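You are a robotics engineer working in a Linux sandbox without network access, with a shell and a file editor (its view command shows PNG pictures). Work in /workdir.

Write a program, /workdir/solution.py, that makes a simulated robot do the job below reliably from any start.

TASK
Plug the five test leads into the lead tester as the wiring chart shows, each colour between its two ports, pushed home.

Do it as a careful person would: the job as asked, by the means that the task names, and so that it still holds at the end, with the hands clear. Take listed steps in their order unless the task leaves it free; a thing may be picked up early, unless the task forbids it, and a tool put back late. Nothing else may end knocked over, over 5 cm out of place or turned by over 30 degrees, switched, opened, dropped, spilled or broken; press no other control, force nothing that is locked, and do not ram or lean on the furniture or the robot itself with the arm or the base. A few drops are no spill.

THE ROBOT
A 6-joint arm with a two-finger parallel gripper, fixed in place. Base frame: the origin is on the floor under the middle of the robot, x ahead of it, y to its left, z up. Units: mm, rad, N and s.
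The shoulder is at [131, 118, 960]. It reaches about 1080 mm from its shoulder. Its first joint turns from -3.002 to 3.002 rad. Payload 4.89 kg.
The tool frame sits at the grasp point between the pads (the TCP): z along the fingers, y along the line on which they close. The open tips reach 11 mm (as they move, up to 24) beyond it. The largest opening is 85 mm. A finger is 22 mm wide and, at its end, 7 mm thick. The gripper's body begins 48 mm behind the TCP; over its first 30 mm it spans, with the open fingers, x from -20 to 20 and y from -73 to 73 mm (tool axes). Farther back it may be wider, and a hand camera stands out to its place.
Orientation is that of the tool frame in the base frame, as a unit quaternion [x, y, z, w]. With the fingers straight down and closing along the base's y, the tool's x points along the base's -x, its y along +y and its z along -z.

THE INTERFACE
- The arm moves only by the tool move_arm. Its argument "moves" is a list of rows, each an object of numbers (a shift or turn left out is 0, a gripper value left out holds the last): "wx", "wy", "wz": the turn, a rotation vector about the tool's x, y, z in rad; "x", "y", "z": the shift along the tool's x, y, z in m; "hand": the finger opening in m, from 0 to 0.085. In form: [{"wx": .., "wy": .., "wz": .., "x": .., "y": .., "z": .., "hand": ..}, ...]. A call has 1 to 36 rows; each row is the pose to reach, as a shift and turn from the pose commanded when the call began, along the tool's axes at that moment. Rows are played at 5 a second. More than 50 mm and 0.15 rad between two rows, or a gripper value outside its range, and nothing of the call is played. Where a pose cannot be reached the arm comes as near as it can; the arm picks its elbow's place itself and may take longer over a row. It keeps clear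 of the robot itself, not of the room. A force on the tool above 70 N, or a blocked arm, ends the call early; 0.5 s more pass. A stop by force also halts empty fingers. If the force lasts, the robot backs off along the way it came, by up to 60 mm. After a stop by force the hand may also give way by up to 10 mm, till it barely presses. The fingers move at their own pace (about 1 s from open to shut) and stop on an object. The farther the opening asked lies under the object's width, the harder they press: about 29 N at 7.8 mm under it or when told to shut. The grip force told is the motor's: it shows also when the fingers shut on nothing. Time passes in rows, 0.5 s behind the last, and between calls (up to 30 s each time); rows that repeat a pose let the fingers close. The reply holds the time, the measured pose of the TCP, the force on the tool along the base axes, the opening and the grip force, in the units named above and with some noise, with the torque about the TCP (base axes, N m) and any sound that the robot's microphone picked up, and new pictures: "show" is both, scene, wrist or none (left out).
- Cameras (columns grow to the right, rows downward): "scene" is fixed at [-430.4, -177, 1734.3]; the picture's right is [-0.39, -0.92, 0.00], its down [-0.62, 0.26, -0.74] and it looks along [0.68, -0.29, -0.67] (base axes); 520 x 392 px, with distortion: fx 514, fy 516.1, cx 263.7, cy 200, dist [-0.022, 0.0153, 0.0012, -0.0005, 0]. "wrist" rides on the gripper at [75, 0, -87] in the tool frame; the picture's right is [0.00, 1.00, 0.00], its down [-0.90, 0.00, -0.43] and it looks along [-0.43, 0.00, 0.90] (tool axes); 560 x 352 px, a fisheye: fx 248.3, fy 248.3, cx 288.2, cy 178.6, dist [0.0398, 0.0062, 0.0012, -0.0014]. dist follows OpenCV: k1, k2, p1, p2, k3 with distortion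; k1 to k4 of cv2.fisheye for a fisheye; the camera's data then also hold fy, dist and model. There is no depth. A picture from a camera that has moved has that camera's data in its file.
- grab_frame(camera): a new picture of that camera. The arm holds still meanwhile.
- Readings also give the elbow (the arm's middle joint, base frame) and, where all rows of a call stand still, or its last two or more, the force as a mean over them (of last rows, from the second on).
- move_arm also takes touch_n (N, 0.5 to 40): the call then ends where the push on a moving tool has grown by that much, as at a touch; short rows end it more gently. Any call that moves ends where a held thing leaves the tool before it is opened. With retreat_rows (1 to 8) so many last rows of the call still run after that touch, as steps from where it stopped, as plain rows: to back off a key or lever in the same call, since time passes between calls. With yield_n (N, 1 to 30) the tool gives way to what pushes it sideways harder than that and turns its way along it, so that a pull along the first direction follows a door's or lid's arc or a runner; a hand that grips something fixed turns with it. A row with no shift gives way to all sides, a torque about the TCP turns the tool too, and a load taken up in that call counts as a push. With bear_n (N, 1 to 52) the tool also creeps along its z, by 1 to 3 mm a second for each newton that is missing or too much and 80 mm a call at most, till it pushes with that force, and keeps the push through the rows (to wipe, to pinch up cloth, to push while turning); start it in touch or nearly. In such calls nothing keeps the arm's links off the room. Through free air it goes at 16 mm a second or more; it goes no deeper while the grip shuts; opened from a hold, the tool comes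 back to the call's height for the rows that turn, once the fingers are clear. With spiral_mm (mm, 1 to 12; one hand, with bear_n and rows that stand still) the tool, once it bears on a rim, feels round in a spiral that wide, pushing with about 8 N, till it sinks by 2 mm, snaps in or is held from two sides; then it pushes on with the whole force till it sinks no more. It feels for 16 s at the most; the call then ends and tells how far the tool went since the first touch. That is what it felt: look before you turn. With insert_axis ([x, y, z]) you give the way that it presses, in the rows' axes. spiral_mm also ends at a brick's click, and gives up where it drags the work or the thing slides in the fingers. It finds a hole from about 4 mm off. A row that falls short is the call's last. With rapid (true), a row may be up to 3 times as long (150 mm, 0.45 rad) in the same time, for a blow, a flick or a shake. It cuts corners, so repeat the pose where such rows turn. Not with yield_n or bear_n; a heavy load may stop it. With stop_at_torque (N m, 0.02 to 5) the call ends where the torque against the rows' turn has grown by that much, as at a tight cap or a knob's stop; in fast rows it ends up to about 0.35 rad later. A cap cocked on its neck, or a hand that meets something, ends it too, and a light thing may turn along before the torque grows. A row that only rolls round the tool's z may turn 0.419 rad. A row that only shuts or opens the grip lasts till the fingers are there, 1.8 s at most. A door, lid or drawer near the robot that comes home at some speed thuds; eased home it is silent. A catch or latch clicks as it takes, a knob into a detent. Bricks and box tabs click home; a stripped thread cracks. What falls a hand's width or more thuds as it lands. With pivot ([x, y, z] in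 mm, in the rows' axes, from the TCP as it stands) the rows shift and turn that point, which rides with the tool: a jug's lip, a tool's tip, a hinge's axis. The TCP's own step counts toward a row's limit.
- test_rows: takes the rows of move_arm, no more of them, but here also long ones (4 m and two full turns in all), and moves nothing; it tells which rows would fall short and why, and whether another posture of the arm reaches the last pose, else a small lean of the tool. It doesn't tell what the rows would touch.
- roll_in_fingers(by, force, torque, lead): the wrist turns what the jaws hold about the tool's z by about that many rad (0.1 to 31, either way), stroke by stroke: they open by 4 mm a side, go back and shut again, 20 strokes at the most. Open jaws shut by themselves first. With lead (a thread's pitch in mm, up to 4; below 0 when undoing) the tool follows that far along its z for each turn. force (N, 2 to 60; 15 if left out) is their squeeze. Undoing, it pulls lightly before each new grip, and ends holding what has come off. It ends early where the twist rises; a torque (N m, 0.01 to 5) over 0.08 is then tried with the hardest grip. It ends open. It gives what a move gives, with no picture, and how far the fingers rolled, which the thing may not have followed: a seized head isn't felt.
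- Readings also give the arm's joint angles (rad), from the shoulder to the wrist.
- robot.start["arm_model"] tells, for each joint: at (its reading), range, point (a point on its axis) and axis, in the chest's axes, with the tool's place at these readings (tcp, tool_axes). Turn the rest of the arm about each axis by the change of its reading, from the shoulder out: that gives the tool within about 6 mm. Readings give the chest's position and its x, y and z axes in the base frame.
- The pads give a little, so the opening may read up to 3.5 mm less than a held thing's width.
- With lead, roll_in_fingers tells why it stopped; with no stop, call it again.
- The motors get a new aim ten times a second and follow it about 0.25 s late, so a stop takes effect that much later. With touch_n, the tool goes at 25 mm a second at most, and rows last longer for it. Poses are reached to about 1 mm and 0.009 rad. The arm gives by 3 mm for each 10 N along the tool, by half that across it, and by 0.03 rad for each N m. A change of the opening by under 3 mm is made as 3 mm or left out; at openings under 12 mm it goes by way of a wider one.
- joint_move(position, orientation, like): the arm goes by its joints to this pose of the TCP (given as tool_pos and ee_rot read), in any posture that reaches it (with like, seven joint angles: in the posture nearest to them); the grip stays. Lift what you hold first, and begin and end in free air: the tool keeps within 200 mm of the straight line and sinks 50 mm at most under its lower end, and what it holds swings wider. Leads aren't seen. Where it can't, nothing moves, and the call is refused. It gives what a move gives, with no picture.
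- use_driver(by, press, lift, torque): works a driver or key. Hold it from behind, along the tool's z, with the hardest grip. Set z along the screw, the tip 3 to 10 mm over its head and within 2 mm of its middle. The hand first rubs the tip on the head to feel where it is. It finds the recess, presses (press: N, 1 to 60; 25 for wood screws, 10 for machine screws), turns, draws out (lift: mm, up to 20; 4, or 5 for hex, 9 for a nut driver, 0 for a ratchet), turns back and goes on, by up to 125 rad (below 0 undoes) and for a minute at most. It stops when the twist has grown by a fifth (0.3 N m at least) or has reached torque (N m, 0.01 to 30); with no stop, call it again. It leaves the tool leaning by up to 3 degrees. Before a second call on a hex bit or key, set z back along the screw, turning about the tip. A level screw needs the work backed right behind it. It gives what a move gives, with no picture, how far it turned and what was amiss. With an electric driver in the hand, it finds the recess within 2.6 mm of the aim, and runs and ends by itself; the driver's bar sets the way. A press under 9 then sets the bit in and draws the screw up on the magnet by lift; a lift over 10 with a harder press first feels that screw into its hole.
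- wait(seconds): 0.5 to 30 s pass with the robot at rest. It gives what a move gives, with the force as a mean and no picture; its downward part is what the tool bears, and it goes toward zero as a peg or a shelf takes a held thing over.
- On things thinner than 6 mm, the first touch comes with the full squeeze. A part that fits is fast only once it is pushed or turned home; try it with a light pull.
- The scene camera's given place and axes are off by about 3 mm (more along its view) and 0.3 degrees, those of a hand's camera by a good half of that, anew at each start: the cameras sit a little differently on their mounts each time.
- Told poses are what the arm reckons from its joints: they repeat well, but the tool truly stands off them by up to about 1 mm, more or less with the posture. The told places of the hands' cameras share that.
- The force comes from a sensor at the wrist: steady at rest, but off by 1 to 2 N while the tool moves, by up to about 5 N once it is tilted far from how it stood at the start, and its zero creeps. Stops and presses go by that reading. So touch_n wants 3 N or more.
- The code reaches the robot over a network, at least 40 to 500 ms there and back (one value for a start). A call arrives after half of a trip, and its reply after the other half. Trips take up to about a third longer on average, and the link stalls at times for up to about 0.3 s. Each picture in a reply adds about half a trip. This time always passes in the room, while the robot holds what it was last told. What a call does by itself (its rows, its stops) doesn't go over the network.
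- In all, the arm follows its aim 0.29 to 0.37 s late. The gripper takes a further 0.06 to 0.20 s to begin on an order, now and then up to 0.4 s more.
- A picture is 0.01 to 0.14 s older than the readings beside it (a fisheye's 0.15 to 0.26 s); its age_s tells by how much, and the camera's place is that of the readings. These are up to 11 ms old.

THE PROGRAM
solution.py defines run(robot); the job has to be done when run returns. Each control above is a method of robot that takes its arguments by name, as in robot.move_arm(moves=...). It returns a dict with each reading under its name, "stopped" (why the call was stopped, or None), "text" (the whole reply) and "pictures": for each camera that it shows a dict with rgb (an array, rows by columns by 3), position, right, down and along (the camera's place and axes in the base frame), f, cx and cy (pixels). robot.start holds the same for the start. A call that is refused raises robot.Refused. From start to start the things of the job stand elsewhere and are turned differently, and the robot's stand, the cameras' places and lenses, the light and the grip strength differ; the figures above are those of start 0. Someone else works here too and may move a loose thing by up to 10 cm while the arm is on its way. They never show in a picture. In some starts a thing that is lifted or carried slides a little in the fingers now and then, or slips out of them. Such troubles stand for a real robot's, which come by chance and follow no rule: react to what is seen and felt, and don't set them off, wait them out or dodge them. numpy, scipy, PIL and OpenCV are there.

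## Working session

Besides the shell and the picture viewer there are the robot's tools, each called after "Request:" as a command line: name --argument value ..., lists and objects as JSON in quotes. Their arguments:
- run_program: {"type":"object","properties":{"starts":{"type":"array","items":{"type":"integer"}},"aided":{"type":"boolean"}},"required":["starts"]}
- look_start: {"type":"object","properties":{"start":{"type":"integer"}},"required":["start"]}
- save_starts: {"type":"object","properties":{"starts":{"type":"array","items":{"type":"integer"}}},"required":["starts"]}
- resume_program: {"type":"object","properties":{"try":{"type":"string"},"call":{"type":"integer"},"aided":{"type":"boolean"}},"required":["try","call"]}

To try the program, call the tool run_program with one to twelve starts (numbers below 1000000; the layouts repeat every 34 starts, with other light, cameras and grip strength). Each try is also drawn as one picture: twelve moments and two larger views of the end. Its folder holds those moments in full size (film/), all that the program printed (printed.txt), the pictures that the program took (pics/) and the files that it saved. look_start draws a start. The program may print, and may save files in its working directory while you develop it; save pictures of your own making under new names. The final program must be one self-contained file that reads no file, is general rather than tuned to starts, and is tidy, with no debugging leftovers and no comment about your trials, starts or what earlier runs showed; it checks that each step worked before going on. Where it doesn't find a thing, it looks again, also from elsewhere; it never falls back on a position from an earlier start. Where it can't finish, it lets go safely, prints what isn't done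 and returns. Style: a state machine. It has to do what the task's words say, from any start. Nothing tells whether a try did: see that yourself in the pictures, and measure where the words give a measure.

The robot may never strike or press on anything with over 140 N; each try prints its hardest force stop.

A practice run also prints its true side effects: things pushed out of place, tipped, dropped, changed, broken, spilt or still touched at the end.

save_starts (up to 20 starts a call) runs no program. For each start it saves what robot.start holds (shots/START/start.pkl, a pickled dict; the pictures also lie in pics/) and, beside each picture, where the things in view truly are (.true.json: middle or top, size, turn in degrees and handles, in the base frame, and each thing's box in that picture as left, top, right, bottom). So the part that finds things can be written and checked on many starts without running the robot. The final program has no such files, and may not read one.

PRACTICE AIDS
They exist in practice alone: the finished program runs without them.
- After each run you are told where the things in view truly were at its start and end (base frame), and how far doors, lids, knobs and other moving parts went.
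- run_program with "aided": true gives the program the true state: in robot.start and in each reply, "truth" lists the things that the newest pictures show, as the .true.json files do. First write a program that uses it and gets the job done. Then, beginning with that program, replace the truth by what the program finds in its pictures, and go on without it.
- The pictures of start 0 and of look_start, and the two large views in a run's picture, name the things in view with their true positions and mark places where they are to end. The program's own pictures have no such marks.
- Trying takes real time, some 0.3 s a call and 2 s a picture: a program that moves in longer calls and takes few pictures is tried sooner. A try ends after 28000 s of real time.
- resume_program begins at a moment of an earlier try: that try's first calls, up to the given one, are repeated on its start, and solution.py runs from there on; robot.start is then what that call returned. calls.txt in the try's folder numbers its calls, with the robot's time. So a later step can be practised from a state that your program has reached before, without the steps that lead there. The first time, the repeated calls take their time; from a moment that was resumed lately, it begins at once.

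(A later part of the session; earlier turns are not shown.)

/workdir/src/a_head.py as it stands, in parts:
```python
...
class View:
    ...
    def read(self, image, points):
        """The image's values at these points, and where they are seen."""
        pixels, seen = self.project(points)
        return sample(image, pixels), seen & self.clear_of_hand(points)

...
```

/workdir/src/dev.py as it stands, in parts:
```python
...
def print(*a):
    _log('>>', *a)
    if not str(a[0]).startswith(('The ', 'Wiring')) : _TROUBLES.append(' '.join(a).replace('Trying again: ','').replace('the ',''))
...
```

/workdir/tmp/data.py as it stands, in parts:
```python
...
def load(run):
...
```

```bash
cd /workdir; head -20 runs/017_start27/log.txt; echo; for s in 15 16 18 19 20 22 23 24 25 28 47; do sed -n 8,12p runs/017_start$s/log.txt | cut -c1-150; echo; done; cat src/g_arm.py; cat src/dev.py
```

```text
== find_tester (call 0)
   #1 t7.9 [230.1  -0.1 240.1] F [ 0.2 -0.3  1.8] w 85.3 0.0 PIC 1 
      fit_tester q0.89 n170 [ 2.99  1.72  1.76  0.   -0.   -0.22]
   #2 t10.6 [ 60.1   0.8 110.4] F [-0.2 -0.   0.8] w 85.3 0.0 PIC 2 
      fit_tester q0.89 n170 [ 0.18 -0.1   0.88 -0.04  0.03  0.06]
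== feel_height (call 2)
   #3 t12.3 [-45.1   0.5 114.1] F [ 0.5  0.3 -0. ] w 0.0 15.9  
   #4 t14.3 [-44.8   0.6  81.4] F [0.2 0.5 0.2] w 0.0 19.7  
   #5 t18.6 [-44.6   0.5  71.1] F [-0.3  0.4  0.6] w 0.0 20.1  stopped in row 19: TOUCH; the commanded pose now l
   #6 t19.4 [-44.3   1.7  68.9] F [1.6 1.  5.2] w 0.0 19.5  stopped in row 2: the force on the tool passed its
== read_wiring (call 6)
   #7 t22.4 [-40.7  -0.5 267.4] F [ 0.2 -0.6  1.8] w 0.0 19.5 PIC 3 
>> Wiring: yellow 1-B, blue 2-D, red 3-A, green 4-E, black 5-C
== survey (call 7)
   #8 t25.2 [  85.6 -135.   151.2] F [ 0.4 -0.2 -0.1] w 85.3 0.0 PIC 4 
   #9 t27.4 [174.9  -0.6 160.2] F [0.2 0.5 0.4] w 85.3 0.0 PIC 5 
   #10 t29.7 [ 85.9 150.4 149.7] F [-0.2  0.5 -0.2] w 85.3 0.1 PIC 6 
      fit_tester q0.81 n136 [ 1.11  0.13 -0.51 -0.02  0.02 -0.01]
      fit_tester q0.81 n77 [ 0.39  0.81 -1.3  -0.01  0.01 -0.03]
      fit_tester q0.82 n138 [ 0.61 -0.08  0.   -0.01  0.02 -0.08]

   #4 t15.1 [-45.4   0.1  80.9] F [ 0.1 -0.   0.2] w 0.0 22.0  
   #5 t20.5 [-45.3   0.1  68.4] F [0.3 0.1 0.8] w 0.0 22.2  stopped in row 22: TOUCH; the commanded pose now l
   #6 t22.1 [-44.6  -0.  129. ] F [ 0.   0.2 -0.4] w 0.0 22.2  
== read_wiring (call 6)
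   #7 t25.3 [-39.    1.2 270.3] F [ 0.1 -0.1 -0.5] w 0.0 22.4 PIC 3 

   #4 t14.6 [-44.9   0.1  80.8] F [ 0.2  0.  -0.1] w 0.0 31.0  
   #5 t18.8 [-45.    0.2  71.4] F [0.  0.4 0.9] w 0.0 31.0  stopped in row 18: TOUCH; the commanded pose now l
   #6 t20.0 [-45.2  -0.3 129.2] F [ 0.2  0.4 -0.1] w 0.0 31.4  
== read_wiring (call 6)
   #7 t22.8 [-40.1   0.6 270. ] F [-1.6  0.3  1.8] w 0.0 31.1 PIC 3 

   #4 t14.4 [-45.   -0.5  81.4] F [0.7 0.9 0.2] w 0.0 24.2  
   #5 t20.2 [-45.2   0.   67.6] F [-0.3  0.1  1.1] w 0.0 24.3  stopped in row 22: TOUCH; the commanded pose now l
   #6 t21.4 [-44.8  -0.1 128.9] F [-0.3  0.5  0.2] w 0.0 23.3  
== read_wiring (call 6)
   #7 t24.0 [-39.2   1.  269.4] F [-0.2 -1.3  1.9] w 0.0 23.4 PIC 3 

   #4 t15.8 [-45.4   0.4  81.3] F [-0.1 -0.   0.4] w 0.0 26.8  
   #5 t21.0 [-45.3   0.5  69.9] F [-0.6  0.2  0.7] w 0.0 27.0  stopped in row 21: TOUCH; the commanded pose now l
   #6 t22.6 [-45.1  -0.4 129.7] F [-0.5 -0.3 -0.4] w 0.0 27.5  
== read_wiring (call 6)
   #7 t25.6 [-40.2  -1.3 270.2] F [-0.9 -0.4 -0.5] w 0.0 26.6 PIC 3 

   #4 t14.4 [-44.8   0.   81.3] F [-0.1 -0.2  0. ] w 0.0 24.9  
   #5 t19.5 [-45.    0.1  69.8] F [-0.3  0.   0.7] w 0.0 25.3  stopped in row 21: TOUCH; the commanded pose now l
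   #6 t20.8 [-44.7   0.1 128.6] F [ 0.1 -0.1 -0.8] w 0.0 25.0  
== read_wiring (call 6)
   #7 t23.6 [-40.   -0.1 270. ] F [-0.8  0.1 -0.3] w 0.0 24.8 PIC 3 

   #4 t14.3 [-45.   -0.5  81.7] F [ 0.2 -0.2  0.6] w 0.0 18.8  
   #5 t19.1 [-45.4   0.1  70.7] F [0.9 0.3 0.6] w 0.0 18.5  stopped in row 20: TOUCH; the commanded pose now l
   #6 t20.3 [-44.3  -0.5 129.1] F [ 0.  -0.1 -0.1] w 0.0 18.7  
== read_wiring (call 6)
   #7 t23.2 [-40.3   0.3 269.8] F [ 0.3 -0.6 -1.5] w 0.0 18.7 PIC 3 

   #4 t13.5 [-44.8  -0.2  81.6] F [ 0.1 -0.2  0.3] w 0.0 22.6  
   #5 t18.8 [-44.9  -0.4  68.6] F [-0.3 -0.6  1. ] w 0.0 22.5  stopped in row 22: TOUCH; the commanded pose now l
   #6 t19.9 [-44.9  -0.5 128.8] F [ 0.4 -0.  -0.3] w 0.0 22.2  
== read_wiring (call 6)
   #7 t22.7 [-39.8  -0.7 269.7] F [-1.7 -1.1 -0.8] w 0.0 22.6 PIC 3 

   #4 t15.2 [-45.2  -0.1  81.2] F [ 0.1 -0.3  0.7] w 0.0 30.3  
   #5 t20.0 [-44.9  -0.1  70.9] F [-0.5 -0.6  1. ] w 0.0 30.3  stopped in row 20: TOUCH; the commanded pose now l
   #6 t21.4 [-44.9  -0.1 128.8] F [ 0.4 -0.6  0.7] w 0.0 30.6  
== read_wiring (call 6)
   #7 t24.4 [-39.5   0.5 269.3] F [ 0.7 -0.4  1.4] w 0.0 30.6 PIC 3 

   #4 t13.6 [-45.3  -0.   81.4] F [ 0.5 -0.   0.2] w 0.0 26.2  
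   #5 t18.5 [-45.1   0.2  69.1] F [ 0.2 -0.1  0.6] w 0.0 25.7  stopped in row 22: TOUCH; the commanded pose now l
   #6 t19.8 [-45.4  -0.3 128.8] F [ 0.3 -0.1 -0.4] w 0.0 26.3  
== read_wiring (call 6)
   #7 t22.4 [-39.6  -0.9 270. ] F [-0.3  0.   0.7] w 0.0 25.7 PIC 3 

   #4 t14.6 [-44.8   0.   81.1] F [-0.1  0.1  0.3] w 0.0 28.7  
   #5 t19.6 [-45.    0.1  68.9] F [-0.2  0.1  0.4] w 0.0 29.0  stopped in row 21: TOUCH; the commanded pose now l
   #6 t21.0 [-45.4   0.2 128.8] F [-0.2  0.1 -0.5] w 0.0 29.0  
== read_wiring (call 6)
   #7 t23.9 [-41.   -0.4 269.7] F [ 0.6 -0.4 -0.1] w 0.0 29.5 PIC 3 

   #4 t13.1 [-44.7  -0.3  80.5] F [-0.   0.2  0.8] w 0.0 26.0  
   #5 t17.2 [-44.7  -0.5  71.3] F [0.4 0.1 0.9] w 0.0 25.4  stopped in row 18: TOUCH; the commanded pose now l
   #6 t18.3 [-45.1   0.8 129.1] F [0.1 0.5 0.5] w 0.0 25.6  
== read_wiring (call 6)
   #7 t21.0 [-40.9   1.  269.6] F [-0.9 -0.4  0.3] w 0.0 25.9 PIC 3 

# ---------------------------------------------------------------- the arm

class Arm:
    """Moves the tool through poses given in a frame of choice, and keeps track of its aim."""

    def __init__(self, robot):
        self.robot = robot
        self.frame = Pose()
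        self.reply = robot.start
        self.heard = ""
        self.camera_error = np.zeros(3)
        self.aim = self.measured
        self.aim_readings = 1

        model = robot.start["arm_model"]
        points, axes = np.array(model["point"]), np.array(model["axis"])
        in_plane = points - np.outer(points @ axes[1], axes[1])
        self.shoulder = points[0] + robot.start["chest position"]
        self.side_offset = (points[6] - points[0]) @ axes[1]
        self.wrist_offset = (points[6] - points[5]) @ axes[5]
        self.hand_length = (model["tcp"] - points[5]) @ axes[6]
        self.length = np.linalg.norm(np.diff(in_plane[[1, 3, 4]], axis=0), axis=1).sum()
        self.roll_range = model["range"][6]

    @property
    def measured(self):
        return Pose(self.reply["tool_pos"], Rotation.from_quat(self.reply["ee_rot"]).as_matrix())

    @property
    def pose(self):
        return self.frame.inverse() @ self.measured

    @property
    def width(self):
        return self.reply["gripper_width"]

    @property
    def force(self):
        return np.array(self.reply.get("mean force", self.reply["force"])) @ self.frame.R

    def slack(self, pose):
        """How much farther the arm could stretch than this pose needs."""
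        tool = self.frame @ pose
        wrist = tool.apply([0, 0, -self.hand_length]) - self.shoulder
        swing = np.arctan2(wrist[1], wrist[0]) - np.arctan2(self.side_offset, np.hypot(*wrist[:2]))
        side = turn(z=swing)[:, 1]
        link = np.cross(side, tool.R[:, 2])
        end = wrist - self.side_offset * side - self.wrist_offset * link / np.linalg.norm(link)
        return self.length - np.linalg.norm(end)

    def path(self, poses, pace):
        """Steps from the aim through the poses, turning the way that the last joint allows."""
        steps, here, roll = [], self.aim, self.reply["joint angles"][6]
        for pose in poses:
            step = here.step_to(self.frame @ pose)
            if abs(step[5]) > 1.5 and not self.roll_range[0] < roll + step[5] < self.roll_range[1]:
                step[3:] *= 1 - 2 * np.pi / np.linalg.norm(step[3:])
            count = int(max(np.linalg.norm(step[:3]) / pace, np.linalg.norm(step[3:]) / 0.13)) + 1
            steps += [here.stepped(step * (k + 1) / count) for k in range(count)]
            here, roll = steps[-1], roll + step[5]
        return steps

    def move(self, *poses, hand=None, pace=40.0, hold=0, show="none", **stops):
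        """Goes through the poses; False if something ended the move early."""
        steps = self.path(poses, pace) or [self.aim]
        steps += steps[-1:] * hold
        self.heard = ""
        while steps:
            part, steps = steps[:22], steps[22:]
            rows = [dict(zip(("x", "y", "z", "wx", "wy", "wz"),
                             (self.aim.step_to(step) / [1e3, 1e3, 1e3, 1, 1, 1]).tolist())) for step in part]
            if hand is not None:
                rows[0]["hand"] = hand / 1e3
            self.reply = self.robot.move_arm(moves=rows, show="none" if steps else show, **stops)
            self.heard += " ".join(line for line in self.reply["text"].split("\n") if line.startswith("heard"))
            if self.reply["stopped"] or "out of reach" in self.reply["text"]:
                self.aim, self.aim_readings = self.measured, 0
                return False
            self.aim = part[-1]
        if hold and np.linalg.norm(self.force) < 4:
            self.aim_readings = min(self.aim_readings + 1, 4)
            self.aim = self.aim.stepped(self.aim.step_to(self.measured) / self.aim_readings)
        return True

    def look(self, *poses, **options):
        """Goes through the poses and takes a picture with the hand's camera."""
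        if not self.move(*poses, hold=2, show="wrist", **options):
            self.move(hold=1, show="wrist")
        told = self.frame.shifted(-self.camera_error)
        return View(self.reply["pictures"]["wrist"], told, self.measured, self.width)

    def in_reach(self, pose, target):
        """The pose, swung about the target towards the robot as far as it takes to reach it."""
        towards = (self.frame.local(self.shoulder) - pose.p) * [1, 1, 0]
        axis = np.cross([0, 0, 1], towards) / np.linalg.norm(towards)
        for angle in np.arange(0, 0.8, 0.05):
            swing = turn(*(axis * angle))
            swung = Pose(target + swing @ (pose.p - target), swing @ pose.R)
            swung.p[2] = max(swung.p[2], pose.p[2] + 40 * angle)
            if self.slack(swung) > 20:
                break
        return swung




# ======== development harness (not part of the final file)
import pickle as _pk, time as _time, sys as _sys
np.set_printoptions(suppress=True, precision=2, linewidth=200)
_LOG = []; _TROUBLES = []
def _log(*a):
    _LOG.append(' '.join(str(x) for x in a))
    with open('log.txt', 'a') as f: f.write(_LOG[-1] + '\n')
_print = print
def print(*a):
    _log('>>', *a)
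    if not str(a[0]).startswith(('The ', 'Wiring')) : _TROUBLES.append(' '.join(a).replace('Trying again: ','').replace('the ',''))
def _d(p):
    return f'{p.p.round(1)} h{np.degrees(p.heading):.0f} p{np.degrees(np.arcsin(p.R[2,0])):.1f} r{np.degrees(np.arctan2(p.R[2,1],p.R[2,2])):.0f}'
class _Spy:
    def __init__(s, r): s.r = r; s.start = r.start; s.n = 0; s.k = 0; s.job = None; s.Refused = r.Refused; s.truth = []
    def __getattr__(s, name):
        def call(**kw):
            r = getattr(s.r, name)(**kw); s.n += 1
            F = s.job.arm.frame; pic = ''
            if r.get('pictures'):
                s.k += 1; pic = f'PIC {s.k}'; s.truth = r.get('truth', [])
                q = {k: v for k, v in r.items() if k != 'pictures'}; q['frame'] = (F.p, F.R)
                q['pictures'] = {c: {k: v for k, v in p.items() if k != 'rgb'} for c, p in r['pictures'].items()}
                with open('pics.pkl', 'ab') as f: _pk.dump((s.k, q), f)
            if 'tool_pos' in r:
                extra = [l[:60] for l in r['text'].split('\n') if l.startswith(('heard', 'out of'))]
                _log(f'   #{s.n} t{r["t"]}', F.local(r['tool_pos']).round(1), 'F', (np.array(r.get('mean force', r['force'])) @ F.R).round(1), 'w', r['gripper_width'], r['gripper_force'], pic, *extra, (r['stopped'] or '').replace('the force on the tool changed by as much as was asked','TOUCH')[:50])
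            return r
        return call
def _wrap(name, fmt):
    f = globals()[name]
    def g(*a, **k):
        r = f(*a, **k); _log('     ', name, fmt(r, *a)); return r
    globals()[name] = g
_wrap('fit_held', lambda r, v, c, e, s: f'q{r.quality:.2f} moved {e.step_to(r.pose)*[1,1,1,57,57,57]}')
_wrap('fit_tester', lambda r, *a: f'q{r.quality:.2f} n{r.support:.0f} {Pose().step_to(r.pose)*[1,1,1,57,57,57]}')
_RESUME = None
def _truth_out(spy, job):
    tr = [job.arm.frame.local(x['centre']) for x in spy.truth if x['name'].endswith('plug')]
    return tr
def run(robot):
    spy = _Spy(robot); job = Job(spy); spy.job = job
    state = job.find_tester; count = Counter(); t0 = _time.process_time()
    if _RESUME:
        job.arm.frame = Pose(*_RESUME); state = job.survey
        job.wiring = dict(yellow=(0, 6), blue=(1, 8), red=(2, 5), green=(3, 9), black=(4, 7))
    while state:
        name = state.__name__; t = _time.process_time(); count[name] += 1
        _log(f'== {name} (call {spy.n})')
        state = state()
        if name in ('survey', 'check_all'):
            _log('      ports', *(f'{PORT_NAMES[k]}:{sticks_out(p):.1f}/{p.quality:.2f}' for k, p in sorted(job.filled.items())))
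        if name == 'choose':
            for p in job.loose: _log('      loose', p.colour, f'q{p.quality:.2f}', _d(p.pose), '<<' + PORT_NAMES[job.port] if p is job.plug else '')
        if name == 'inspect' and state == job.take:
            g = job.grasp
            _log('      plug', job.plug.colour, '>' + PORT_NAMES[job.port], f'q{job.plug.quality:.2f}', _d(job.plug.pose), f'| cost {g.cost:.1f} behind {g.behind} open {g.opening} entry {None if g.entry is None else g.entry[:2].round()} tool', _d(Pose(g.tool.p, g.tool.R @ np.diag([1., -1, -1]))), 'PIC', spy.k)
            with open('scenes.pkl', 'ab') as f:
                _pk.dump((spy.k, job.port, [[(p.colour, p.pose.p, p.pose.R, p.quality, p.cord) for p in group] for group in (job.loose, job.seated)], (g.tool.p, g.tool.R, g.opening, g.entry)), f)
        if name in ('align', 'push') and job.held is not None:
            m = job.arm.pose @ job.held
            tr = [(job.arm.frame.local(x['centre']), x['tilt'] - 90) for x in spy.truth if x['name'].endswith('plug')]
            tr = min(tr, key=lambda x: np.linalg.norm(x[0] - m.p)) if tr and name == 'align' else None
            _log('      held', _d(job.held @ Pose(R=np.diag([1., -1, -1]))), f'depth {job.depth():.1f}', f'truth-est {tr[0]-m.p} pitch {-tr[1]} est {np.degrees(np.arcsin(m.R[2,0])):.1f}' if tr else '')
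        if _time.process_time() - t > 6: _log(f'      cpu {_time.process_time()-t:.1f}')
    _print('; '.join(_TROUBLES)[-700:])
    _print(*(f'{k} {count[k]}' for k in ('survey', 'take', 'align', 'push', 'park', 'press')), f'pics {spy.k} cpu {_time.process_time()-t0:.0f}')
```

```bash
cd /workdir/runs/017_start27; ls; head -c 2500 calls.txt; echo; head -30 printed.txt
```

```text
calls.txt
film
film.png
log.txt
pics
pics.pkl
printed.txt
scenes.pkl
solution.py
1 7.9 s move_arm
2 10.6 s move_arm
3 12.3 s move_arm
4 14.3 s move_arm
5 18.6 s move_arm
6 19.4 s move_arm
7 22.4 s move_arm
8 25.2 s move_arm
9 27.4 s move_arm
10 29.7 s move_arm
11 36.1 s move_arm
12 38.0 s move_arm
13 39.9 s move_arm
14 43.5 s move_arm
15 47.1 s move_arm
16 48.7 s move_arm
17 51.5 s move_arm
18 57.3 s move_arm
19 59.1 s move_arm
20 61.2 s move_arm
21 64.8 s move_arm
22 66.4 s move_arm
23 69.9 s move_arm
24 71.9 s move_arm
25 74.2 s move_arm
26 76.5 s move_arm
27 81.7 s move_arm
28 83.5 s move_arm
29 85.5 s move_arm
30 89.3 s move_arm
31 92.9 s move_arm
32 94.4 s move_arm
33 97.2 s move_arm
34 102.8 s move_arm
35 104.4 s move_arm
36 106.5 s move_arm
37 110.2 s move_arm
38 111.6 s move_arm
39 115.2 s move_arm
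40 116.9 s move_arm
41 119.2 s move_arm
42 121.4 s move_arm
43 125.2 s move_arm
44 127.0 s move_arm
45 129.2 s move_arm
46 132.3 s move_arm
47 135.9 s move_arm
48 137.5 s move_arm
49 140.2 s move_arm
50 144.3 s move_arm
51 145.9 s move_arm
52 147.9 s move_arm
53 151.9 s move_arm
54 153.2 s move_arm
55 156.7 s move_arm
56 158.5 s move_arm
57 160.7 s move_arm
58 163.0 s move_arm
59 166.6 s move_arm
60 168.4 s move_arm
61 170.3 s move_arm
62 173.4 s move_arm
63 177.0 s move_arm
64 178.6 s move_arm
65 181.4 s move_arm
66 195.5 s move_arm
67 197.3 s move_arm
68 199.3 s move_arm
69 203.2 s move_arm
70 204.8 s move_arm
71 208.2 s move_arm
72 210.0 s move_arm
73 212.3 s move_arm
74 214.5 s move_arm
75 218.3 s move_arm
76 220.1 s move_arm
77 222.0 s move_arm
78 225.1 s move_arm
79 228.7 s move_arm
80 230.3 s move_arm
81 233.1 s move_arm
82 243.4 s move_arm
83 245.2 s move_arm
84 247.1 s move_arm
85 251.1 s move_arm
86 252.4 s move_arm
87 255.8 s move_arm
88 257.6 s move_arm
89 259.9 s move_arm
90 262.1 s move_arm
91 266.0 s move_arm
92 267.9 s move_arm
93 269.7 s move_arm
94 273.1 s move_arm
95 276.6 s move_arm
96 278.2 s move_arm
97 281.0 s move_arm
98 285.0 s move_arm
99 286.6 s move_arm
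100 288.6 s move_arm
101 292.5 s move_arm
102 293.9 s move_arm
103 297.3 s move_arm
104 299.3 s move_arm
105 301.6 s move_arm
106 303.8 s move_arm
107 307.1 s move_arm
108 308.9 s move_arm
109 310.8 s move_arm
110 314.7 s move_arm
111 318.3 s move_arm
112 319.9 s move_arm
113 322.6 s move_arm
114 331.2 s move_arm
115 333.0 s move_arm
116 335.2 s move_arm
117 339.0 s move_arm
118 340.4 s move_arm
119 343.8 s move_arm
120 345.8 s move_arm
121 348.1 s move_arm
122 350.3 s move_arm
123 353.9 s move_arm
124 355.7 s move_arm
125 357.6 s move_arm
126 361.0 s move_
All five leads are plugged in.
survey 11 take 10 align 10 push 10 park 0 press 0 pics 80 cpu 37
```

```bash
cd /workdir/runs/017_start27; python3 -c "
import pickle
f=open('pics.pkl','rb')
for i in range(4):
    k,q=pickle.load(f)
    print(k,q['joint angles'],q['tool_pos'],q['elbow'], q['frame'][0])
    if i==1: print(q['text'])
"; cd ../..; cp solution.py tmp/solution_dev_backup.py
cat > solution.py <<'E'
import numpy as np
def run(robot):
    print(robot.start['text'])
    r=robot.move_arm(moves=[{'z':-0.03},{'z':-0.06}])
    print(r['text'])
E
```

```text
1 [-0.89, 0.218, 0.0, 1.977, 2.777, 1.986, 0.553] [475.1, -454.9, 1015.1] [122.8, -67.2, 1375.0] [ 475. -685.  775.]
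2 [-1.131, 0.634, 0.0, 1.484, 2.344, 1.677, 0.433] [472.7, -621.9, 887.2] [173.1, -224.9, 1303.1] [ 473.27595683 -682.00767356  776.75581862]
t: 10.6
tool_pos: [472.7, -621.9, 887.2]
ee_rot: [0.703, 0.7, -0.088, 0.089]
force: [-0.3, 0.4, 1.0]
mean force: [0.01, -0.17, 0.77]
torque: [-0.03, -0.03, 0.01]
gripper_width: 85.3
gripper_force: 0.0
joint angles: [-1.131, 0.634, 0.0, 1.484, 2.344, 1.677, 0.433]
elbow: [173.1, -224.9, 1303.1]
joints allow a turn about the tool's z of: [2.618, -3.491]
chest position: [0.0, -0.1, 960.0]
chest axes: [[1.0, -0.0001, 0.0], [0.0001, 1.0, 0.0], [0.0, 0.0, 1.0]]
3 [-1.148, 0.621, 0.0, 1.211, 2.342, 1.791, 0.367] [473.8, -722.5, 1047.1] [168.0, -222.9, 1306.1] [ 473.38046252 -681.8237311   779.70005335]
4 [-1.002, 0.859, 0.0, 0.866, 1.681, 1.543, 0.572] [608.6, -596.6, 930.9] [239.0, -267.0, 1237.1] [ 473.38046252 -681.8237311   779.70005335]
```

Request:
resume_program --try "017_start27" --call 6

```text
start 27: the program ran to its end; ended at 21 s after 1 calls; force stops 1, the hardest at 76 N; side effects: none; picture: runs/018_start27/film.png
truly, at the start (base frame, mm): yellow test lead middle [607.0, -494.0, 743.0]; yellow lead plug middle [587.0, -615.0, 746.0], turned 160.0 degrees; yellow lead plug middle [544.0, -599.0, 746.0], turned 160.0 degrees; blue test lead middle [731.0, -441.0, 743.0]; blue lead plug middle [681.0, -552.0, 746.0], turned 145.0 degrees; blue lead plug middle [644.0, -525.0, 746.0], turned 145.0 degrees; red test lead middle [346.0, -541.0, 743.0]; red lead plug middle [406.0, -647.0, 746.0], turned -162.0 degrees; red lead plug middle [362.0, -662.0, 746.0], turned -162.0 degrees; green test lead middle [487.0, -512.0, 743.0]; green lead plug middle [500.0, -633.0, 746.0], turned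 175.0 degrees; green lead plug middle [454.0, -629.0, 746.0], turned 175.0 degrees; black test lead middle [195.0, -543.0, 743.0]; black lead plug middle [245.0, -654.0, 746.0], turned -166.0 degrees; black lead plug middle [201.0, -665.0, 746.0], turned -166.0 degrees; red lock tub middle [110.0, -502.0, 751.0], turned 180.0 degrees
truly, at the end (base frame, mm): yellow test lead middle [607.0, -494.0, 743.0]; yellow lead plug middle [587.0, -615.0, 746.0], turned 160.0 degrees; yellow lead plug middle [544.0, -599.0, 746.0], turned 160.0 degrees; blue test lead middle [731.0, -441.0, 743.0]; blue lead plug middle [681.0, -552.0, 746.0], turned 145.0 degrees; blue lead plug middle [644.0, -525.0, 746.0], turned 145.0 degrees; red test lead middle [346.0, -541.0, 743.0]; red lead plug middle [406.0, -647.0, 746.0], turned -162.0 degrees; red lead plug middle [362.0, -662.0, 746.0], turned -162.0 degrees; green test lead middle [487.0, -512.0, 743.0]; green lead plug middle [500.0, -633.0, 746.0], turned 175.0 degrees; green lead plug middle [454.0, -629.0, 746.0], turned 175.0 degrees; black test lead middle [195.0, -543.0, 743.0]; black lead plug middle [245.0, -654.0, 746.0], turned -166.0 degrees; black lead plug middle [201.0, -665.0, 746.0], turned -166.0 degrees; wiring chart middle [405.0, -902.0, 873.0], turned 179.0 degrees
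t: 19.4
tool_pos: [471.6, -726.0, 848.6]
ee_rot: [0.708, 0.706, -0.001, -0.002]
force: [-1.0, 1.6, 5.2]
torque: [0.02, -0.03, -0.02]
gripper_width: 0.0
gripper_force: 19.7
joint angles: [-1.215, 0.965, 0.0, 0.894, 1.854, 1.576, 0.36]
elbow: [188.0, -325.0, 1202.0]
joints allow a turn about the tool's z of: [2.618, -3.316]
chest position: [-0.1, -0.0, 960.0]
chest axes: [[1.0, 0.0, 0.0001], [0.0, 1.0, -0.0002], [-0.0001, 0.0002, 1.0]]
stops so far: 1, the hardest at 76 N
stopped in row 2: the force on the tool passed its limit at 76 N (the readings are from after the stop); the commanded pose is now the measured one
t: 20.6
tool_pos: [472.0, -726.6, 906.7]
ee_rot: [0.708, 0.706, -0.002, -0.003]
force: [-0.9, 0.3, -0.6]
torque: [-0.06, -0.11, -0.01]
gripper_width: 0.0
gripper_force: 19.5
joint angles: [-1.215, 0.925, 0.0, 0.817, 1.738, 1.576, 0.361]
elbow: [185.0, -315.8, 1216.0]
joints allow a turn about the tool's z of: [2.618, -3.316]
chest position: [0.0, -0.1, 960.0]
chest axes: [[1.0, 0.0, 0.0], [0.0, 1.0, 0.0], [0.0, 0.0, 1.0]]
stops so far: 1, the hardest at 76 N
```

```bash
cd /workdir; cat > solution.py <<'E'
import numpy as np
def run(robot):
    print(robot.start['text'])
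    for k in range(2):
        r=robot.wait(seconds=0.5)
        print(r['text'])
    r=robot.move_arm(moves=[{'z':-0.03},{'z':-0.06}])
    print(r['text'])
E
```

```text
(no output)
```

Request:
resume_program --try "017_start27" --call 5

```text
start 27: the program ran to its end; ended at 22 s after 3 calls; force stops 1, the hardest at 70 N; side effects: none; picture: runs/019_start27/film.png
truly, at the start (base frame, mm): yellow test lead middle [607.0, -494.0, 743.0]; yellow lead plug middle [587.0, -615.0, 746.0], turned 160.0 degrees; yellow lead plug middle [544.0, -599.0, 746.0], turned 160.0 degrees; blue test lead middle [731.0, -441.0, 743.0]; blue lead plug middle [681.0, -552.0, 746.0], turned 145.0 degrees; blue lead plug middle [644.0, -525.0, 746.0], turned 145.0 degrees; red test lead middle [346.0, -541.0, 743.0]; red lead plug middle [406.0, -647.0, 746.0], turned -162.0 degrees; red lead plug middle [362.0, -662.0, 746.0], turned -162.0 degrees; green test lead middle [487.0, -512.0, 743.0]; green lead plug middle [500.0, -633.0, 746.0], turned 175.0 degrees; green lead plug middle [454.0, -629.0, 746.0], turned 175.0 degrees; black test lead middle [195.0, -543.0, 743.0]; black lead plug middle [245.0, -654.0, 746.0], turned -166.0 degrees; black lead plug middle [201.0, -665.0, 746.0], turned -166.0 degrees; red lock tub middle [110.0, -502.0, 751.0], turned 180.0 degrees
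truly, at the end (base frame, mm): yellow test lead middle [607.0, -494.0, 743.0]; yellow lead plug middle [587.0, -615.0, 746.0], turned 160.0 degrees; yellow lead plug middle [544.0, -599.0, 746.0], turned 160.0 degrees; blue test lead middle [731.0, -441.0, 743.0]; blue lead plug middle [681.0, -552.0, 746.0], turned 145.0 degrees; blue lead plug middle [644.0, -525.0, 746.0], turned 145.0 degrees; red test lead middle [346.0, -541.0, 743.0]; red lead plug middle [406.0, -647.0, 746.0], turned -162.0 degrees; red lead plug middle [362.0, -662.0, 746.0], turned -162.0 degrees; green test lead middle [487.0, -512.0, 743.0]; green lead plug middle [500.0, -633.0, 746.0], turned 175.0 degrees; green lead plug middle [454.0, -629.0, 746.0], turned 175.0 degrees; black test lead middle [195.0, -543.0, 743.0]; black lead plug middle [245.0, -654.0, 746.0], turned -166.0 degrees; black lead plug middle [201.0, -665.0, 746.0], turned -166.0 degrees; wiring chart middle [405.0, -902.0, 873.0], turned 179.0 degrees
t: 18.6
tool_pos: [472.8, -726.3, 848.6]
ee_rot: [0.708, 0.706, 0.0, -0.001]
force: [-0.4, -0.3, 0.6]
torque: [0.0, -0.08, 0.0]
gripper_width: 0.0
gripper_force: 19.7
joint angles: [-1.215, 0.965, 0.0, 0.894, 1.857, 1.573, 0.36]
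elbow: [188.0, -325.0, 1202.0]
joints allow a turn about the tool's z of: [2.618, -3.316]
chest position: [0.0, -0.1, 960.0]
chest axes: [[1.0, 0.0, 0.0], [0.0, 1.0, 0.0], [0.0, 0.0, 1.0]]
stopped in row 19: the force on the tool changed by as much as was asked; the commanded pose now lies on the row's line, as far along as the tool got
t: 19.7
tool_pos: [471.4, -726.6, 848.8]
ee_rot: [0.708, 0.706, 0.0, -0.001]
force: [0.4, -0.9, 1.8]
mean force: [-3.81, 8.55, 28.52]
torque: [-0.01, -0.03, -0.01]
gripper_width: 0.0
gripper_force: 19.5
joint angles: [-1.216, 0.963, 0.0, 0.897, 1.859, 1.571, 0.358]
elbow: [188.0, -324.8, 1203.0]
chest position: [0.0, -0.1, 960.0]
chest axes: [[1.0, 0.0, 0.0], [0.0, 1.0, 0.0], [0.0, 0.0, 1.0]]
stops so far: 1, the hardest at 70 N
stopped: the force on the tool passed its limit at 70 N (the readings are from after the stop); the commanded pose is now the measured one
t: 20.8
tool_pos: [471.4, -726.4, 848.7]
ee_rot: [0.709, 0.706, -0.003, -0.002]
force: [-0.2, 0.8, 5.1]
mean force: [-0.14, 0.84, 5.15]
torque: [0.01, -0.09, -0.02]
gripper_width: 0.0
gripper_force: 19.9
joint angles: [-1.215, 0.963, 0.0, 0.895, 1.855, 1.576, 0.36]
elbow: [187.9, -324.9, 1202.1]
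chest position: [-0.1, -0.0, 960.0]
chest axes: [[1.0, 0.0, 0.0001], [0.0, 1.0, -0.0001], [-0.0001, 0.0001, 1.0]]
stops so far: 1, the hardest at 70 N
t: 22.0
tool_pos: [472.3, -726.5, 906.7]
ee_rot: [0.709, 0.706, -0.003, -0.002]
force: [-0.2, 0.2, -0.2]
torque: [-0.03, -0.02, -0.01]
gripper_width: 0.0
gripper_force: 19.6
joint angles: [-1.213, 0.923, 0.0, 0.819, 1.74, 1.578, 0.361]
elbow: [184.8, -315.0, 1215.9]
joints allow a turn about the tool's z of: [2.618, -3.316]
chest position: [0.0, -0.1, 960.0]
chest axes: [[1.0, 0.0, 0.0], [0.0, 1.0, 0.0], [0.0, 0.0, 1.0]]
stops so far: 1, the hardest at 70 N
```

```bash
cd /workdir; cat src/a_head.py | sed -n 1,110p; cat > solution.py <<'E'
import numpy as np
def run(robot):
    for hand in (0.0, 0.02):
      robot.move_arm(moves=[{'z':-0.001,'hand':hand}]*4)
      for k in range(8):
        z0=robot.move_arm(moves=[{'y':0.004*(1 if hand else -1)}]*2)['tool_pos'][2]
        r=robot.move_arm(moves=[{'z':0.0007*(i+1)} for i in range(30)],touch_n=3)
        z=r['tool_pos'][2]
        w=robot.wait(seconds=1.5)
        u=robot.move_arm(moves=[{'z':-0.008}]*2)
        print(hand,z0,z,r['force'],w.get('mean force'),w['stopped'],u['stopped'])
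E
```

```text
"""Plugs five test leads into the lead tester as its wiring chart shows.

Once the tester is found, all work is done in its frame: the origin lies on its face, midway
along the row of ports; x points out of the face, y from the digits to the letters, z up.
A plug's frame has x towards its cord and y across its wide side, so that a plug which is
home has the tester's axes. Lengths are in mm, angles in rad.
"""
import itertools
from collections import Counter
from dataclasses import dataclass, replace
from functools import cache, cached_property

import cv2
import numpy as np
from scipy.signal import find_peaks
from scipy.spatial import cKDTree
from scipy.spatial.transform import Rotation

COLOURS = ("yellow", "blue", "red", "green", "black")
PORT_NAMES = "12345ABCDE"
PORT_Y = np.array([-208., -164., -120., -76., -32., 32., 76., 120., 164., 208.])
TABLE = -40.0
LID = 45.0
TESTER_HALF_LENGTH = 233.0
TESTER_DEPTH = 96.0

# A plug's parts as (middle along x, half sizes).
NOSE = (-13.75, (4.25, 5.0, 3.6))
BODY = (1.6, (11.1, 7.4, 5.6))
COLLAR = (15.3, (2.6, 6.55, 5.25))
NOSE_TIP = 18.5
COLLAR_END = 18.0
HOME = 9.5
CORD_LENGTH = 440.0

PAD = 11.0
FINGER_TIP = 24.0
MOST_HEADING = 2.2


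# ---------------------------------------------------------------- geometry

class Pose:
    def __init__(self, p=(0, 0, 0), R=np.eye(3)):
        self.p = np.array(p, float)
        self.R = np.array(R, float)

    def __matmul__(self, other):
        return Pose(self.apply(other.p), self.R @ other.R)

    def inverse(self):
        return Pose(-self.p @ self.R, self.R.T)

    def apply(self, points):
        return np.asarray(points) @ self.R.T + self.p

    def local(self, points):
        return (np.asarray(points) - self.p) @ self.R

    def shifted(self, by):
        return Pose(self.p + by, self.R)

    def stepped(self, step):
        return self @ Pose(step[:3], turn(*step[3:]))

    def step_to(self, other):
        return np.r_[self.local(other.p), Rotation.from_matrix(self.R.T @ other.R).as_rotvec()]

    @property
    def heading(self):
        return np.arctan2(self.R[1, 0], self.R[0, 0])


def turn(x=0.0, y=0.0, z=0.0):
    return cv2.Rodrigues(np.array([x, y, z], float))[0]


def hand_axes(heading=0.0, lean=0.0, roll=0.0):
    """Fingers down, the camera's side towards the heading and the hand leaning that way."""
    return turn(z=heading) @ turn(x=roll) @ turn(y=lean) @ np.diag([1.0, -1.0, -1.0])


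def grid(*axes):
    return np.stack(np.meshgrid(*axes, indexing="ij"), -1)


def disc(size):
    return cv2.getStructuringElement(cv2.MORPH_ELLIPSE, (size, size))


def hand_underside(y, opening):
    """How far the gripper reaches along the tool's z, at each distance y from its middle."""
    tip = np.interp(opening, (28, 55, 85), (FINGER_TIP, 21, 11))
    out = np.abs(y) - opening / 2
    finger = np.interp(out, (7.5, 8.5, 12, 14, 32, 36, 58, 59),
                       (0, -9, -9, -38, -41, -60, -85, -999)) + tip
    return np.where(out < 0, -45.0, finger)


# ---------------------------------------------------------------- pictures

class View:
    """A picture with its camera, placed in a frame of choice."""

    def __init__(self, picture, frame=Pose(), tool=None, opening=85.0):
        self.picture = picture
        self.frame = frame
        self.opening = opening
        left, _, right = np.linalg.svd(
            np.column_stack([picture["right"], picture["down"], picture["along"]]))
```

Request:
resume_program --try "017_start27" --call 4

```text
start 27: the program ran to its end; ended at 150 s after 66 calls; force stops 0; side effects: none; picture: runs/020_start27/film.png
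truly, at the start (base frame, mm): yellow test lead middle [607.0, -494.0, 743.0]; yellow lead plug middle [587.0, -615.0, 746.0], turned 160.0 degrees; yellow lead plug middle [544.0, -599.0, 746.0], turned 160.0 degrees; blue test lead middle [731.0, -441.0, 743.0]; blue lead plug middle [681.0, -552.0, 746.0], turned 145.0 degrees; blue lead plug middle [644.0, -525.0, 746.0], turned 145.0 degrees; red test lead middle [346.0, -541.0, 743.0]; red lead plug middle [406.0, -647.0, 746.0], turned -162.0 degrees; red lead plug middle [362.0, -662.0, 746.0], turned -162.0 degrees; green test lead middle [487.0, -512.0, 743.0]; green lead plug middle [500.0, -633.0, 746.0], turned 175.0 degrees; green lead plug middle [454.0, -629.0, 746.0], turned 175.0 degrees; black test lead middle [195.0, -543.0, 743.0]; black lead plug middle [245.0, -654.0, 746.0], turned -166.0 degrees; black lead plug middle [201.0, -665.0, 746.0], turned -166.0 degrees; red lock tub middle [110.0, -502.0, 751.0], turned 180.0 degrees
truly, at the end (base frame, mm): yellow test lead middle [607.0, -494.0, 743.0]; yellow lead plug middle [587.0, -615.0, 746.0], turned 160.0 degrees; yellow lead plug middle [544.0, -599.0, 746.0], turned 160.0 degrees; blue test lead middle [731.0, -441.0, 743.0]; blue lead plug middle [681.0, -552.0, 746.0], turned 145.0 degrees; blue lead plug middle [644.0, -525.0, 746.0], turned 145.0 degrees; red test lead middle [346.0, -541.0, 743.0]; red lead plug middle [406.0, -647.0, 746.0], turned -162.0 degrees; red lead plug middle [362.0, -662.0, 746.0], turned -162.0 degrees; green test lead middle [487.0, -512.0, 743.0]; green lead plug middle [500.0, -633.0, 746.0], turned 175.0 degrees; green lead plug middle [454.0, -629.0, 746.0], turned 175.0 degrees; black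 test lead middle [195.0, -543.0, 743.0]; black lead plug middle [245.0, -654.0, 746.0], turned -166.0 degrees; black lead plug middle [201.0, -665.0, 746.0], turned -166.0 degrees; wiring chart middle [405.0, -902.0, 873.0], turned 179.0 degrees
0.0 859.5 848.9 [0.0, 0.1, 0.4] [-0.2, 0.22, 0.15] None None
0.0 856.4 848.9 [-0.4, -0.2, 0.8] [-0.27, -0.12, 0.09] None None
0.0 856.4 848.9 [-0.4, 0.4, 0.6] [-0.38, -0.02, 0.35] None None
0.0 856.4 848.8 [0.0, -0.3, 1.4] [-0.25, -0.26, 0.89] None None
0.0 856.5 848.6 [-0.1, -0.2, 1.0] [-0.33, -0.12, 0.49] None None
0.0 857.1 848.8 [-0.8, -0.1, 0.3] [-0.32, -0.05, 0.23] None None
0.0 856.6 848.8 [0.9, -0.7, 1.1] [0.46, -0.2, 0.36] None None
0.0 856.4 848.7 [0.0, -0.9, 0.8] [-0.13, -0.14, 0.6] None None
0.02 857.9 849.2 [-0.3, 0.0, 0.8] [-0.19, 0.17, 0.53] None None
0.02 857.4 848.9 [-0.7, -0.5, 0.8] [-0.5, -0.18, 0.91] None None
0.02 857.0 849.0 [-0.4, 0.1, 0.9] [-0.3, 0.43, 0.51] None None
0.02 856.7 849.0 [0.3, 0.0, 0.8] [0.09, 0.08, 0.8] None None
0.02 856.7 849.0 [-0.2, -0.4, 0.7] [-0.24, -0.15, 0.65] None None
0.02 856.9 849.0 [0.0, 0.0, 0.9] [-0.07, -0.13, 0.57] None None
0.02 857.3 848.9 [-0.1, -0.4, 0.9] [-0.15, -0.01, 0.68] None None
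0.02 857.1 848.9 [0.3, -0.2, 0.5] [0.14, -0.02, 0.1] None None
```

```bash
cd /workdir; cat > solution.py <<'E'
import numpy as np
def run(robot):
    rng=np.random.default_rng(0)
    for hand in (0.0, 0.02):
      robot.move_arm(moves=[{'z':-0.001,'hand':hand}]*4)
      off=np.zeros(2); zs=[]
      for k in range(110):
        new=rng.uniform(-.004,.004,2); d=new-off; off=new
        z0=robot.move_arm(moves=[{'x':d[0],'y':d[1]}]*2)['tool_pos'][2]
        r=robot.move_arm(moves=[{'z':0.0007*(i+1)} for i in range(30)],touch_n=3)
        z=r['tool_pos'][2]; zs.append(z)
        w=robot.wait(seconds=1.5)
        u=robot.move_arm(moves=[{'z':-0.005-rng.uniform(0,.001)}]*2)
        if w['stopped'] or u['stopped'] or abs(w['mean force'][2])>3 or 'limit' in (r['stopped'] or ''):
            print(hand,k,z0,z,r['force'],w.get('mean force'),w['stopped'],u['stopped'])
      print(hand,np.mean(zs),np.std(zs))
E
```

```text
(no output)
```

Request:
resume_program --try "017_start27" --call 4

```text
start 27: the program ran to its end; ended at 1655 s after 882 calls; force stops 3, the hardest at 294 N; side effects: none; picture: runs/021_start27/film.png
truly, at the start (base frame, mm): yellow test lead middle [607.0, -494.0, 743.0]; yellow lead plug middle [587.0, -615.0, 746.0], turned 160.0 degrees; yellow lead plug middle [544.0, -599.0, 746.0], turned 160.0 degrees; blue test lead middle [731.0, -441.0, 743.0]; blue lead plug middle [681.0, -552.0, 746.0], turned 145.0 degrees; blue lead plug middle [644.0, -525.0, 746.0], turned 145.0 degrees; red test lead middle [346.0, -541.0, 743.0]; red lead plug middle [406.0, -647.0, 746.0], turned -162.0 degrees; red lead plug middle [362.0, -662.0, 746.0], turned -162.0 degrees; green test lead middle [487.0, -512.0, 743.0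]; green lead plug middle [500.0, -633.0, 746.0], turned 175.0 degrees; green lead plug middle [454.0, -629.0, 746.0], turned 175.0 degrees; black test lead middle [195.0, -543.0, 743.0]; black lead plug middle [245.0, -654.0, 746.0], turned -166.0 degrees; black lead plug middle [201.0, -665.0, 746.0], turned -166.0 degrees; red lock tub middle [110.0, -502.0, 751.0], turned 180.0 degrees
truly, at the end (base frame, mm): yellow test lead middle [607.0, -494.0, 743.0]; yellow lead plug middle [587.0, -615.0, 746.0], turned 160.0 degrees; yellow lead plug middle [544.0, -599.0, 746.0], turned 160.0 degrees; blue test lead middle [731.0, -441.0, 743.0]; blue lead plug middle [681.0, -552.0, 746.0], turned 145.0 degrees; blue lead plug middle [644.0, -525.0, 746.0], turned 145.0 degrees; red test lead middle [346.0, -541.0, 743.0]; red lead plug middle [406.0, -647.0, 746.0], turned -162.0 degrees; red lead plug middle [362.0, -662.0, 746.0], turned -162.0 degrees; green test lead middle [487.0, -512.0, 743.0]; green lead plug middle [500.0, -633.0, 746.0], turned 175.0 degrees; green lead plug middle [454.0, -629.0, 746.0], turned 175.0 degrees; black test lead middle [195.0, -543.0, 743.0]; black lead plug middle [245.0, -654.0, 746.0], turned -166.0 degrees; black lead plug middle [201.0, -665.0, 746.0], turned -166.0 degrees; wiring chart middle [405.0, -902.0, 873.0], turned 179.0 degrees
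0.0 11 854.0 848.7 [-0.7, -0.4, 0.9] [-1.5, 2.97, 11.54] the force on the tool passed its limit at 76 N (the readings are from after the stop); the commanded pose is now the measured one None
0.0 21 853.8 849.9 [-0.4, 0.0, 0.5] [-0.11, 0.93, 5.65] None None
0.0 75 854.4 848.9 [0.0, 0.4, 0.6] [0.87, -2.67, -10.2] the force on the tool passed its limit at 294 N (the readings are from after the stop); the commanded pose is now the measured one None
0.0 849.0690909090911 0.4237807011233881
0.02 850.0936363636366 0.10381563442186795
```

```bash
cd /workdir; cat > solution.py <<'E'
import numpy as np
def run(robot):
    rng=np.random.default_rng(0)
    for name,hand,turn,wait in (('open aligned',0.025,{},1),('open turned',0.025,{'wz':0.14},1)):
      for _ in range(3): robot.move_arm(moves=[dict(turn,z=-0.0005,hand=hand)]*4)
      off=np.zeros(2); zs=[]
      for k in range(300):
        new=rng.uniform(-.004,.004,2); d=new-off; off=new
        r=robot.move_arm(moves=[{'z':0.0007*(i+1)} for i in range(30)],touch_n=3)
        z=r['tool_pos'][2]; zs.append(z)
        w=robot.wait(seconds=1.5)
        u=robot.move_arm(moves=[{'z':-0.005},{'z':-0.005-rng.uniform(0,.001),'x':d[0],'y':d[1]}])
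        if w['stopped'] or u['stopped'] or abs(w['mean force'][2])>3 or 'limit' in (r['stopped'] or ''):
            print(hand,k,z,r['force'],w.get('mean force'),w['stopped'],u['stopped'])
      print(name,np.mean(zs),np.std(zs))
E
```

```text
(no output)
```

Request:
resume_program --try "017_start27" --call 4

```text
start 27: the program ran to its end; ended at 3787 s after 1806 calls; force stops 0; side effects: none; picture: runs/022_start27/film.png
truly, at the start (base frame, mm): yellow test lead middle [607.0, -494.0, 743.0]; yellow lead plug middle [587.0, -615.0, 746.0], turned 160.0 degrees; yellow lead plug middle [544.0, -599.0, 746.0], turned 160.0 degrees; blue test lead middle [731.0, -441.0, 743.0]; blue lead plug middle [681.0, -552.0, 746.0], turned 145.0 degrees; blue lead plug middle [644.0, -525.0, 746.0], turned 145.0 degrees; red test lead middle [346.0, -541.0, 743.0]; red lead plug middle [406.0, -647.0, 746.0], turned -162.0 degrees; red lead plug middle [362.0, -662.0, 746.0], turned -162.0 degrees; green test lead middle [487.0, -512.0, 743.0]; green lead plug middle [500.0, -633.0, 746.0], turned 175.0 degrees; green lead plug middle [454.0, -629.0, 746.0], turned 175.0 degrees; black test lead middle [195.0, -543.0, 743.0]; black lead plug middle [245.0, -654.0, 746.0], turned -166.0 degrees; black lead plug middle [201.0, -665.0, 746.0], turned -166.0 degrees; red lock tub middle [110.0, -502.0, 751.0], turned 180.0 degrees
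truly, at the end (base frame, mm): yellow test lead middle [607.0, -494.0, 743.0]; yellow lead plug middle [587.0, -615.0, 746.0], turned 160.0 degrees; yellow lead plug middle [544.0, -599.0, 746.0], turned 160.0 degrees; blue test lead middle [731.0, -441.0, 743.0]; blue lead plug middle [681.0, -552.0, 746.0], turned 145.0 degrees; blue lead plug middle [644.0, -525.0, 746.0], turned 145.0 degrees; red test lead middle [346.0, -541.0, 743.0]; red lead plug middle [406.0, -647.0, 746.0], turned -162.0 degrees; red lead plug middle [362.0, -662.0, 746.0], turned -162.0 degrees; green test lead middle [487.0, -512.0, 743.0]; green lead plug middle [500.0, -633.0, 746.0], turned 175.0 degrees; green lead plug middle [454.0, -629.0, 746.0], turned 175.0 degrees; black test lead middle [195.0, -543.0, 743.0]; black lead plug middle [245.0, -654.0, 746.0], turned -166.0 degrees; black lead plug middle [201.0, -665.0, 746.0], turned -166.0 degrees; wiring chart middle [405.0, -902.0, 873.0], turned 179.0 degrees
open aligned 848.7933333333333 0.10498677165347327
open turned 848.7970000000001 0.09776331963810883
```

```bash
cd /workdir; grep -h " w [1-5]\.[0-9] " runs/01[157]_*/log.txt | awk '{for(i=1;i<=NF;i++) if($i=="w") print $(i+1)}' | sort -n | uniq -c | tr '\n' ';'; cat > solution.py <<'E'
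import numpy as np
def run(robot):
    rng=np.random.default_rng(0)
    for name,hand,turn,wait in (('1mm',0.001,{},1),):
      for _ in range(3): r=robot.move_arm(moves=[dict(turn,z=-0.0005,hand=0.025)]*4)
      for _ in range(1): r=robot.move_arm(moves=[dict(turn,z=-0.0005,hand=hand)]*2); print(r['t'],r['gripper_width'],r['gripper_force'])
      for _ in range(1): r=robot.move_arm(moves=[dict(turn,z=-0.0005)]*4); print(r['t'],r['gripper_width'],r['gripper_force'])
      off=np.zeros(2); zs=[]
      for k in range(300):
        new=rng.uniform(-.004,.004,2); d=new-off; off=new
        r=robot.move_arm(moves=[{'z':0.0007*(i+1)} for i in range(30)],touch_n=3)
        z=r['tool_pos'][2]; zs.append(z)
        w=robot.wait(seconds=1.5)
        u=robot.move_arm(moves=[{'z':-0.005},{'z':-0.005-rng.uniform(0,.001),'x':d[0],'y':d[1]}])
        if w['stopped'] or u['stopped'] or abs(w['mean force'][2])>3 or 'limit' in (r['stopped'] or ''):
            print(hand,k,z,r['force'],w.get('mean force'),w['stopped'],u['stopped'])
      print(name,np.mean(zs),np.std(zs),u['gripper_width'],u['gripper_force'])
E
```

```text
      2 1.3;      4 1.7;      4 2.0;     15 2.3;     25 2.4;      4 2.6;      8 2.8;      4 2.9;      8 3.1;      7 3.2;      5 3.3;      4 3.6;      1 4.3;      3 4.9;      1 5.2;
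```

Request:
resume_program --try "017_start27" --call 4

```text
start 27: the program ran to its end; ended at 1898 s after 905 calls; force stops 6, the hardest at 288 N; side effects: none; picture: runs/023_start27/film.png
truly, at the start (base frame, mm): yellow test lead middle [607.0, -494.0, 743.0]; yellow lead plug middle [587.0, -615.0, 746.0], turned 160.0 degrees; yellow lead plug middle [544.0, -599.0, 746.0], turned 160.0 degrees; blue test lead middle [731.0, -441.0, 743.0]; blue lead plug middle [681.0, -552.0, 746.0], turned 145.0 degrees; blue lead plug middle [644.0, -525.0, 746.0], turned 145.0 degrees; red test lead middle [346.0, -541.0, 743.0]; red lead plug middle [406.0, -647.0, 746.0], turned -162.0 degrees; red lead plug middle [362.0, -662.0, 746.0], turned -162.0 degrees; green test lead middle [487.0, -512.0, 743.0]; green lead plug middle [500.0, -633.0, 746.0], turned 175.0 degrees; green lead plug middle [454.0, -629.0, 746.0], turned 175.0 degrees; black test lead middle [195.0, -543.0, 743.0]; black lead plug middle [245.0, -654.0, 746.0], turned -166.0 degrees; black lead plug middle [201.0, -665.0, 746.0], turned -166.0 degrees; red lock tub middle [110.0, -502.0, 751.0], turned 180.0 degrees
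truly, at the end (base frame, mm): yellow test lead middle [607.0, -494.0, 743.0]; yellow lead plug middle [587.0, -615.0, 746.0], turned 160.0 degrees; yellow lead plug middle [544.0, -599.0, 746.0], turned 160.0 degrees; blue test lead middle [731.0, -441.0, 743.0]; blue lead plug middle [681.0, -552.0, 746.0], turned 145.0 degrees; blue lead plug middle [644.0, -525.0, 746.0], turned 145.0 degrees; red test lead middle [346.0, -541.0, 743.0]; red lead plug middle [406.0, -647.0, 746.0], turned -162.0 degrees; red lead plug middle [362.0, -662.0, 746.0], turned -162.0 degrees; green test lead middle [487.0, -512.0, 743.0]; green lead plug middle [500.0, -633.0, 746.0], turned 175.0 degrees; green lead plug middle [454.0, -629.0, 746.0], turned 175.0 degrees; black test lead middle [195.0, -543.0, 743.0]; black lead plug middle [245.0, -654.0, 746.0], turned -166.0 degrees; black lead plug middle [201.0, -665.0, 746.0], turned -166.0 degrees; wiring chart middle [405.0, -902.0, 873.0], turned 179.0 degrees
21.0 0.0 23.6
22.6 0.0 23.4
0.001 0 848.6 [-0.4, 0.0, 0.2] [-2.94, 6.11, 20.43] the force on the tool passed its limit at 70 N (the readings are from after the stop); the commanded pose is now the measured one None
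0.001 10 849.0 [0.0, -0.1, 1.0] [-0.27, 0.44, 3.07] the force on the tool passed its limit at 85 N (the readings are from after the stop); the commanded pose is now the measured one None
0.001 22 848.9 [-0.4, -0.2, 1.1] [-4.27, 10.19, 33.82] the force on the tool passed its limit at 70 N (the readings are from after the stop); the commanded pose is now the measured one None
0.001 36 848.9 [0.3, -0.8, 0.9] [-1.81, 5.17, 19.46] the force on the tool passed its limit at 84 N (the readings are from after the stop); the commanded pose is now the measured one None
0.001 102 848.7 [-0.9, 0.1, 0.6] [-9.56, 24.35, 79.58] the force on the tool passed its limit at 84 N (the readings are from after the stop); the commanded pose is now the measured one None
0.001 176 848.8 [-0.3, 0.3, 1.2] [5.45, -17.78, -64.25] the force on the tool passed its limit at 288 N (the readings are from after the stop); the commanded pose is now the measured one None
1mm 849.168 0.6545553197909789 0.0 22.8
```

```bash
cd /workdir; grep -n -A8 -m1 "== take" runs/017_start27/log.txt; python3 - <<'E'
import glob,re
n=t=0
for f in glob.glob('runs/017_*/log.txt'):
    L=open(f).read().split('== ')
    for b in L:
        if b.startswith('take'):
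            n+=1
            lines=[l for l in b.split('\n') if l.startswith('   #')]
            pre=[l for l in lines if re.search(r' w (2[0-9]|1[7-9]|3\d)\.\d 0\.\d',l)]
            if any('TOUCH' in l for l in pre): t+=1; print(f,[l for l in pre if 'TOUCH' in l][0][:80])
print(n,t)
E
```

```text
38:== take (call 13)
39-   #14 t43.5 [  90.7 -119.5   41.1] F [-0.2  0.   0.7] w 26.6 0.0  
40-   #15 t47.1 [  79.6 -115.6  -13. ] F [0.2 0.5 1.1] w 26.6 0.0  
41-   #16 t48.7 [  79.6 -115.7  -12.7] F [-0.1  0.2  1.2] w 14.8 29.4  
42-   #17 t51.5 [  84.3 -117.4   21.8] F [-0.3  0.7  0.6] w 14.8 28.8  
43-== carry (call 17)
44-   #18 t57.3 [  82.2 -208.1   56.6] F [-0.1  0.7  0.6] w 14.8 28.4  
45-== align (call 18)
46-   #19 t59.1 [  50.8 -196.5   33.8] F [-0.1  0.1  1. ] w 14.8 28.9 PIC 10 
runs/017_start16/log.txt    #79 t235.6 [89.4 73.7 -9. ] F [-0.3  0.5  2.2] w 23.7 0.0  stopped in row 14:
129 1
```

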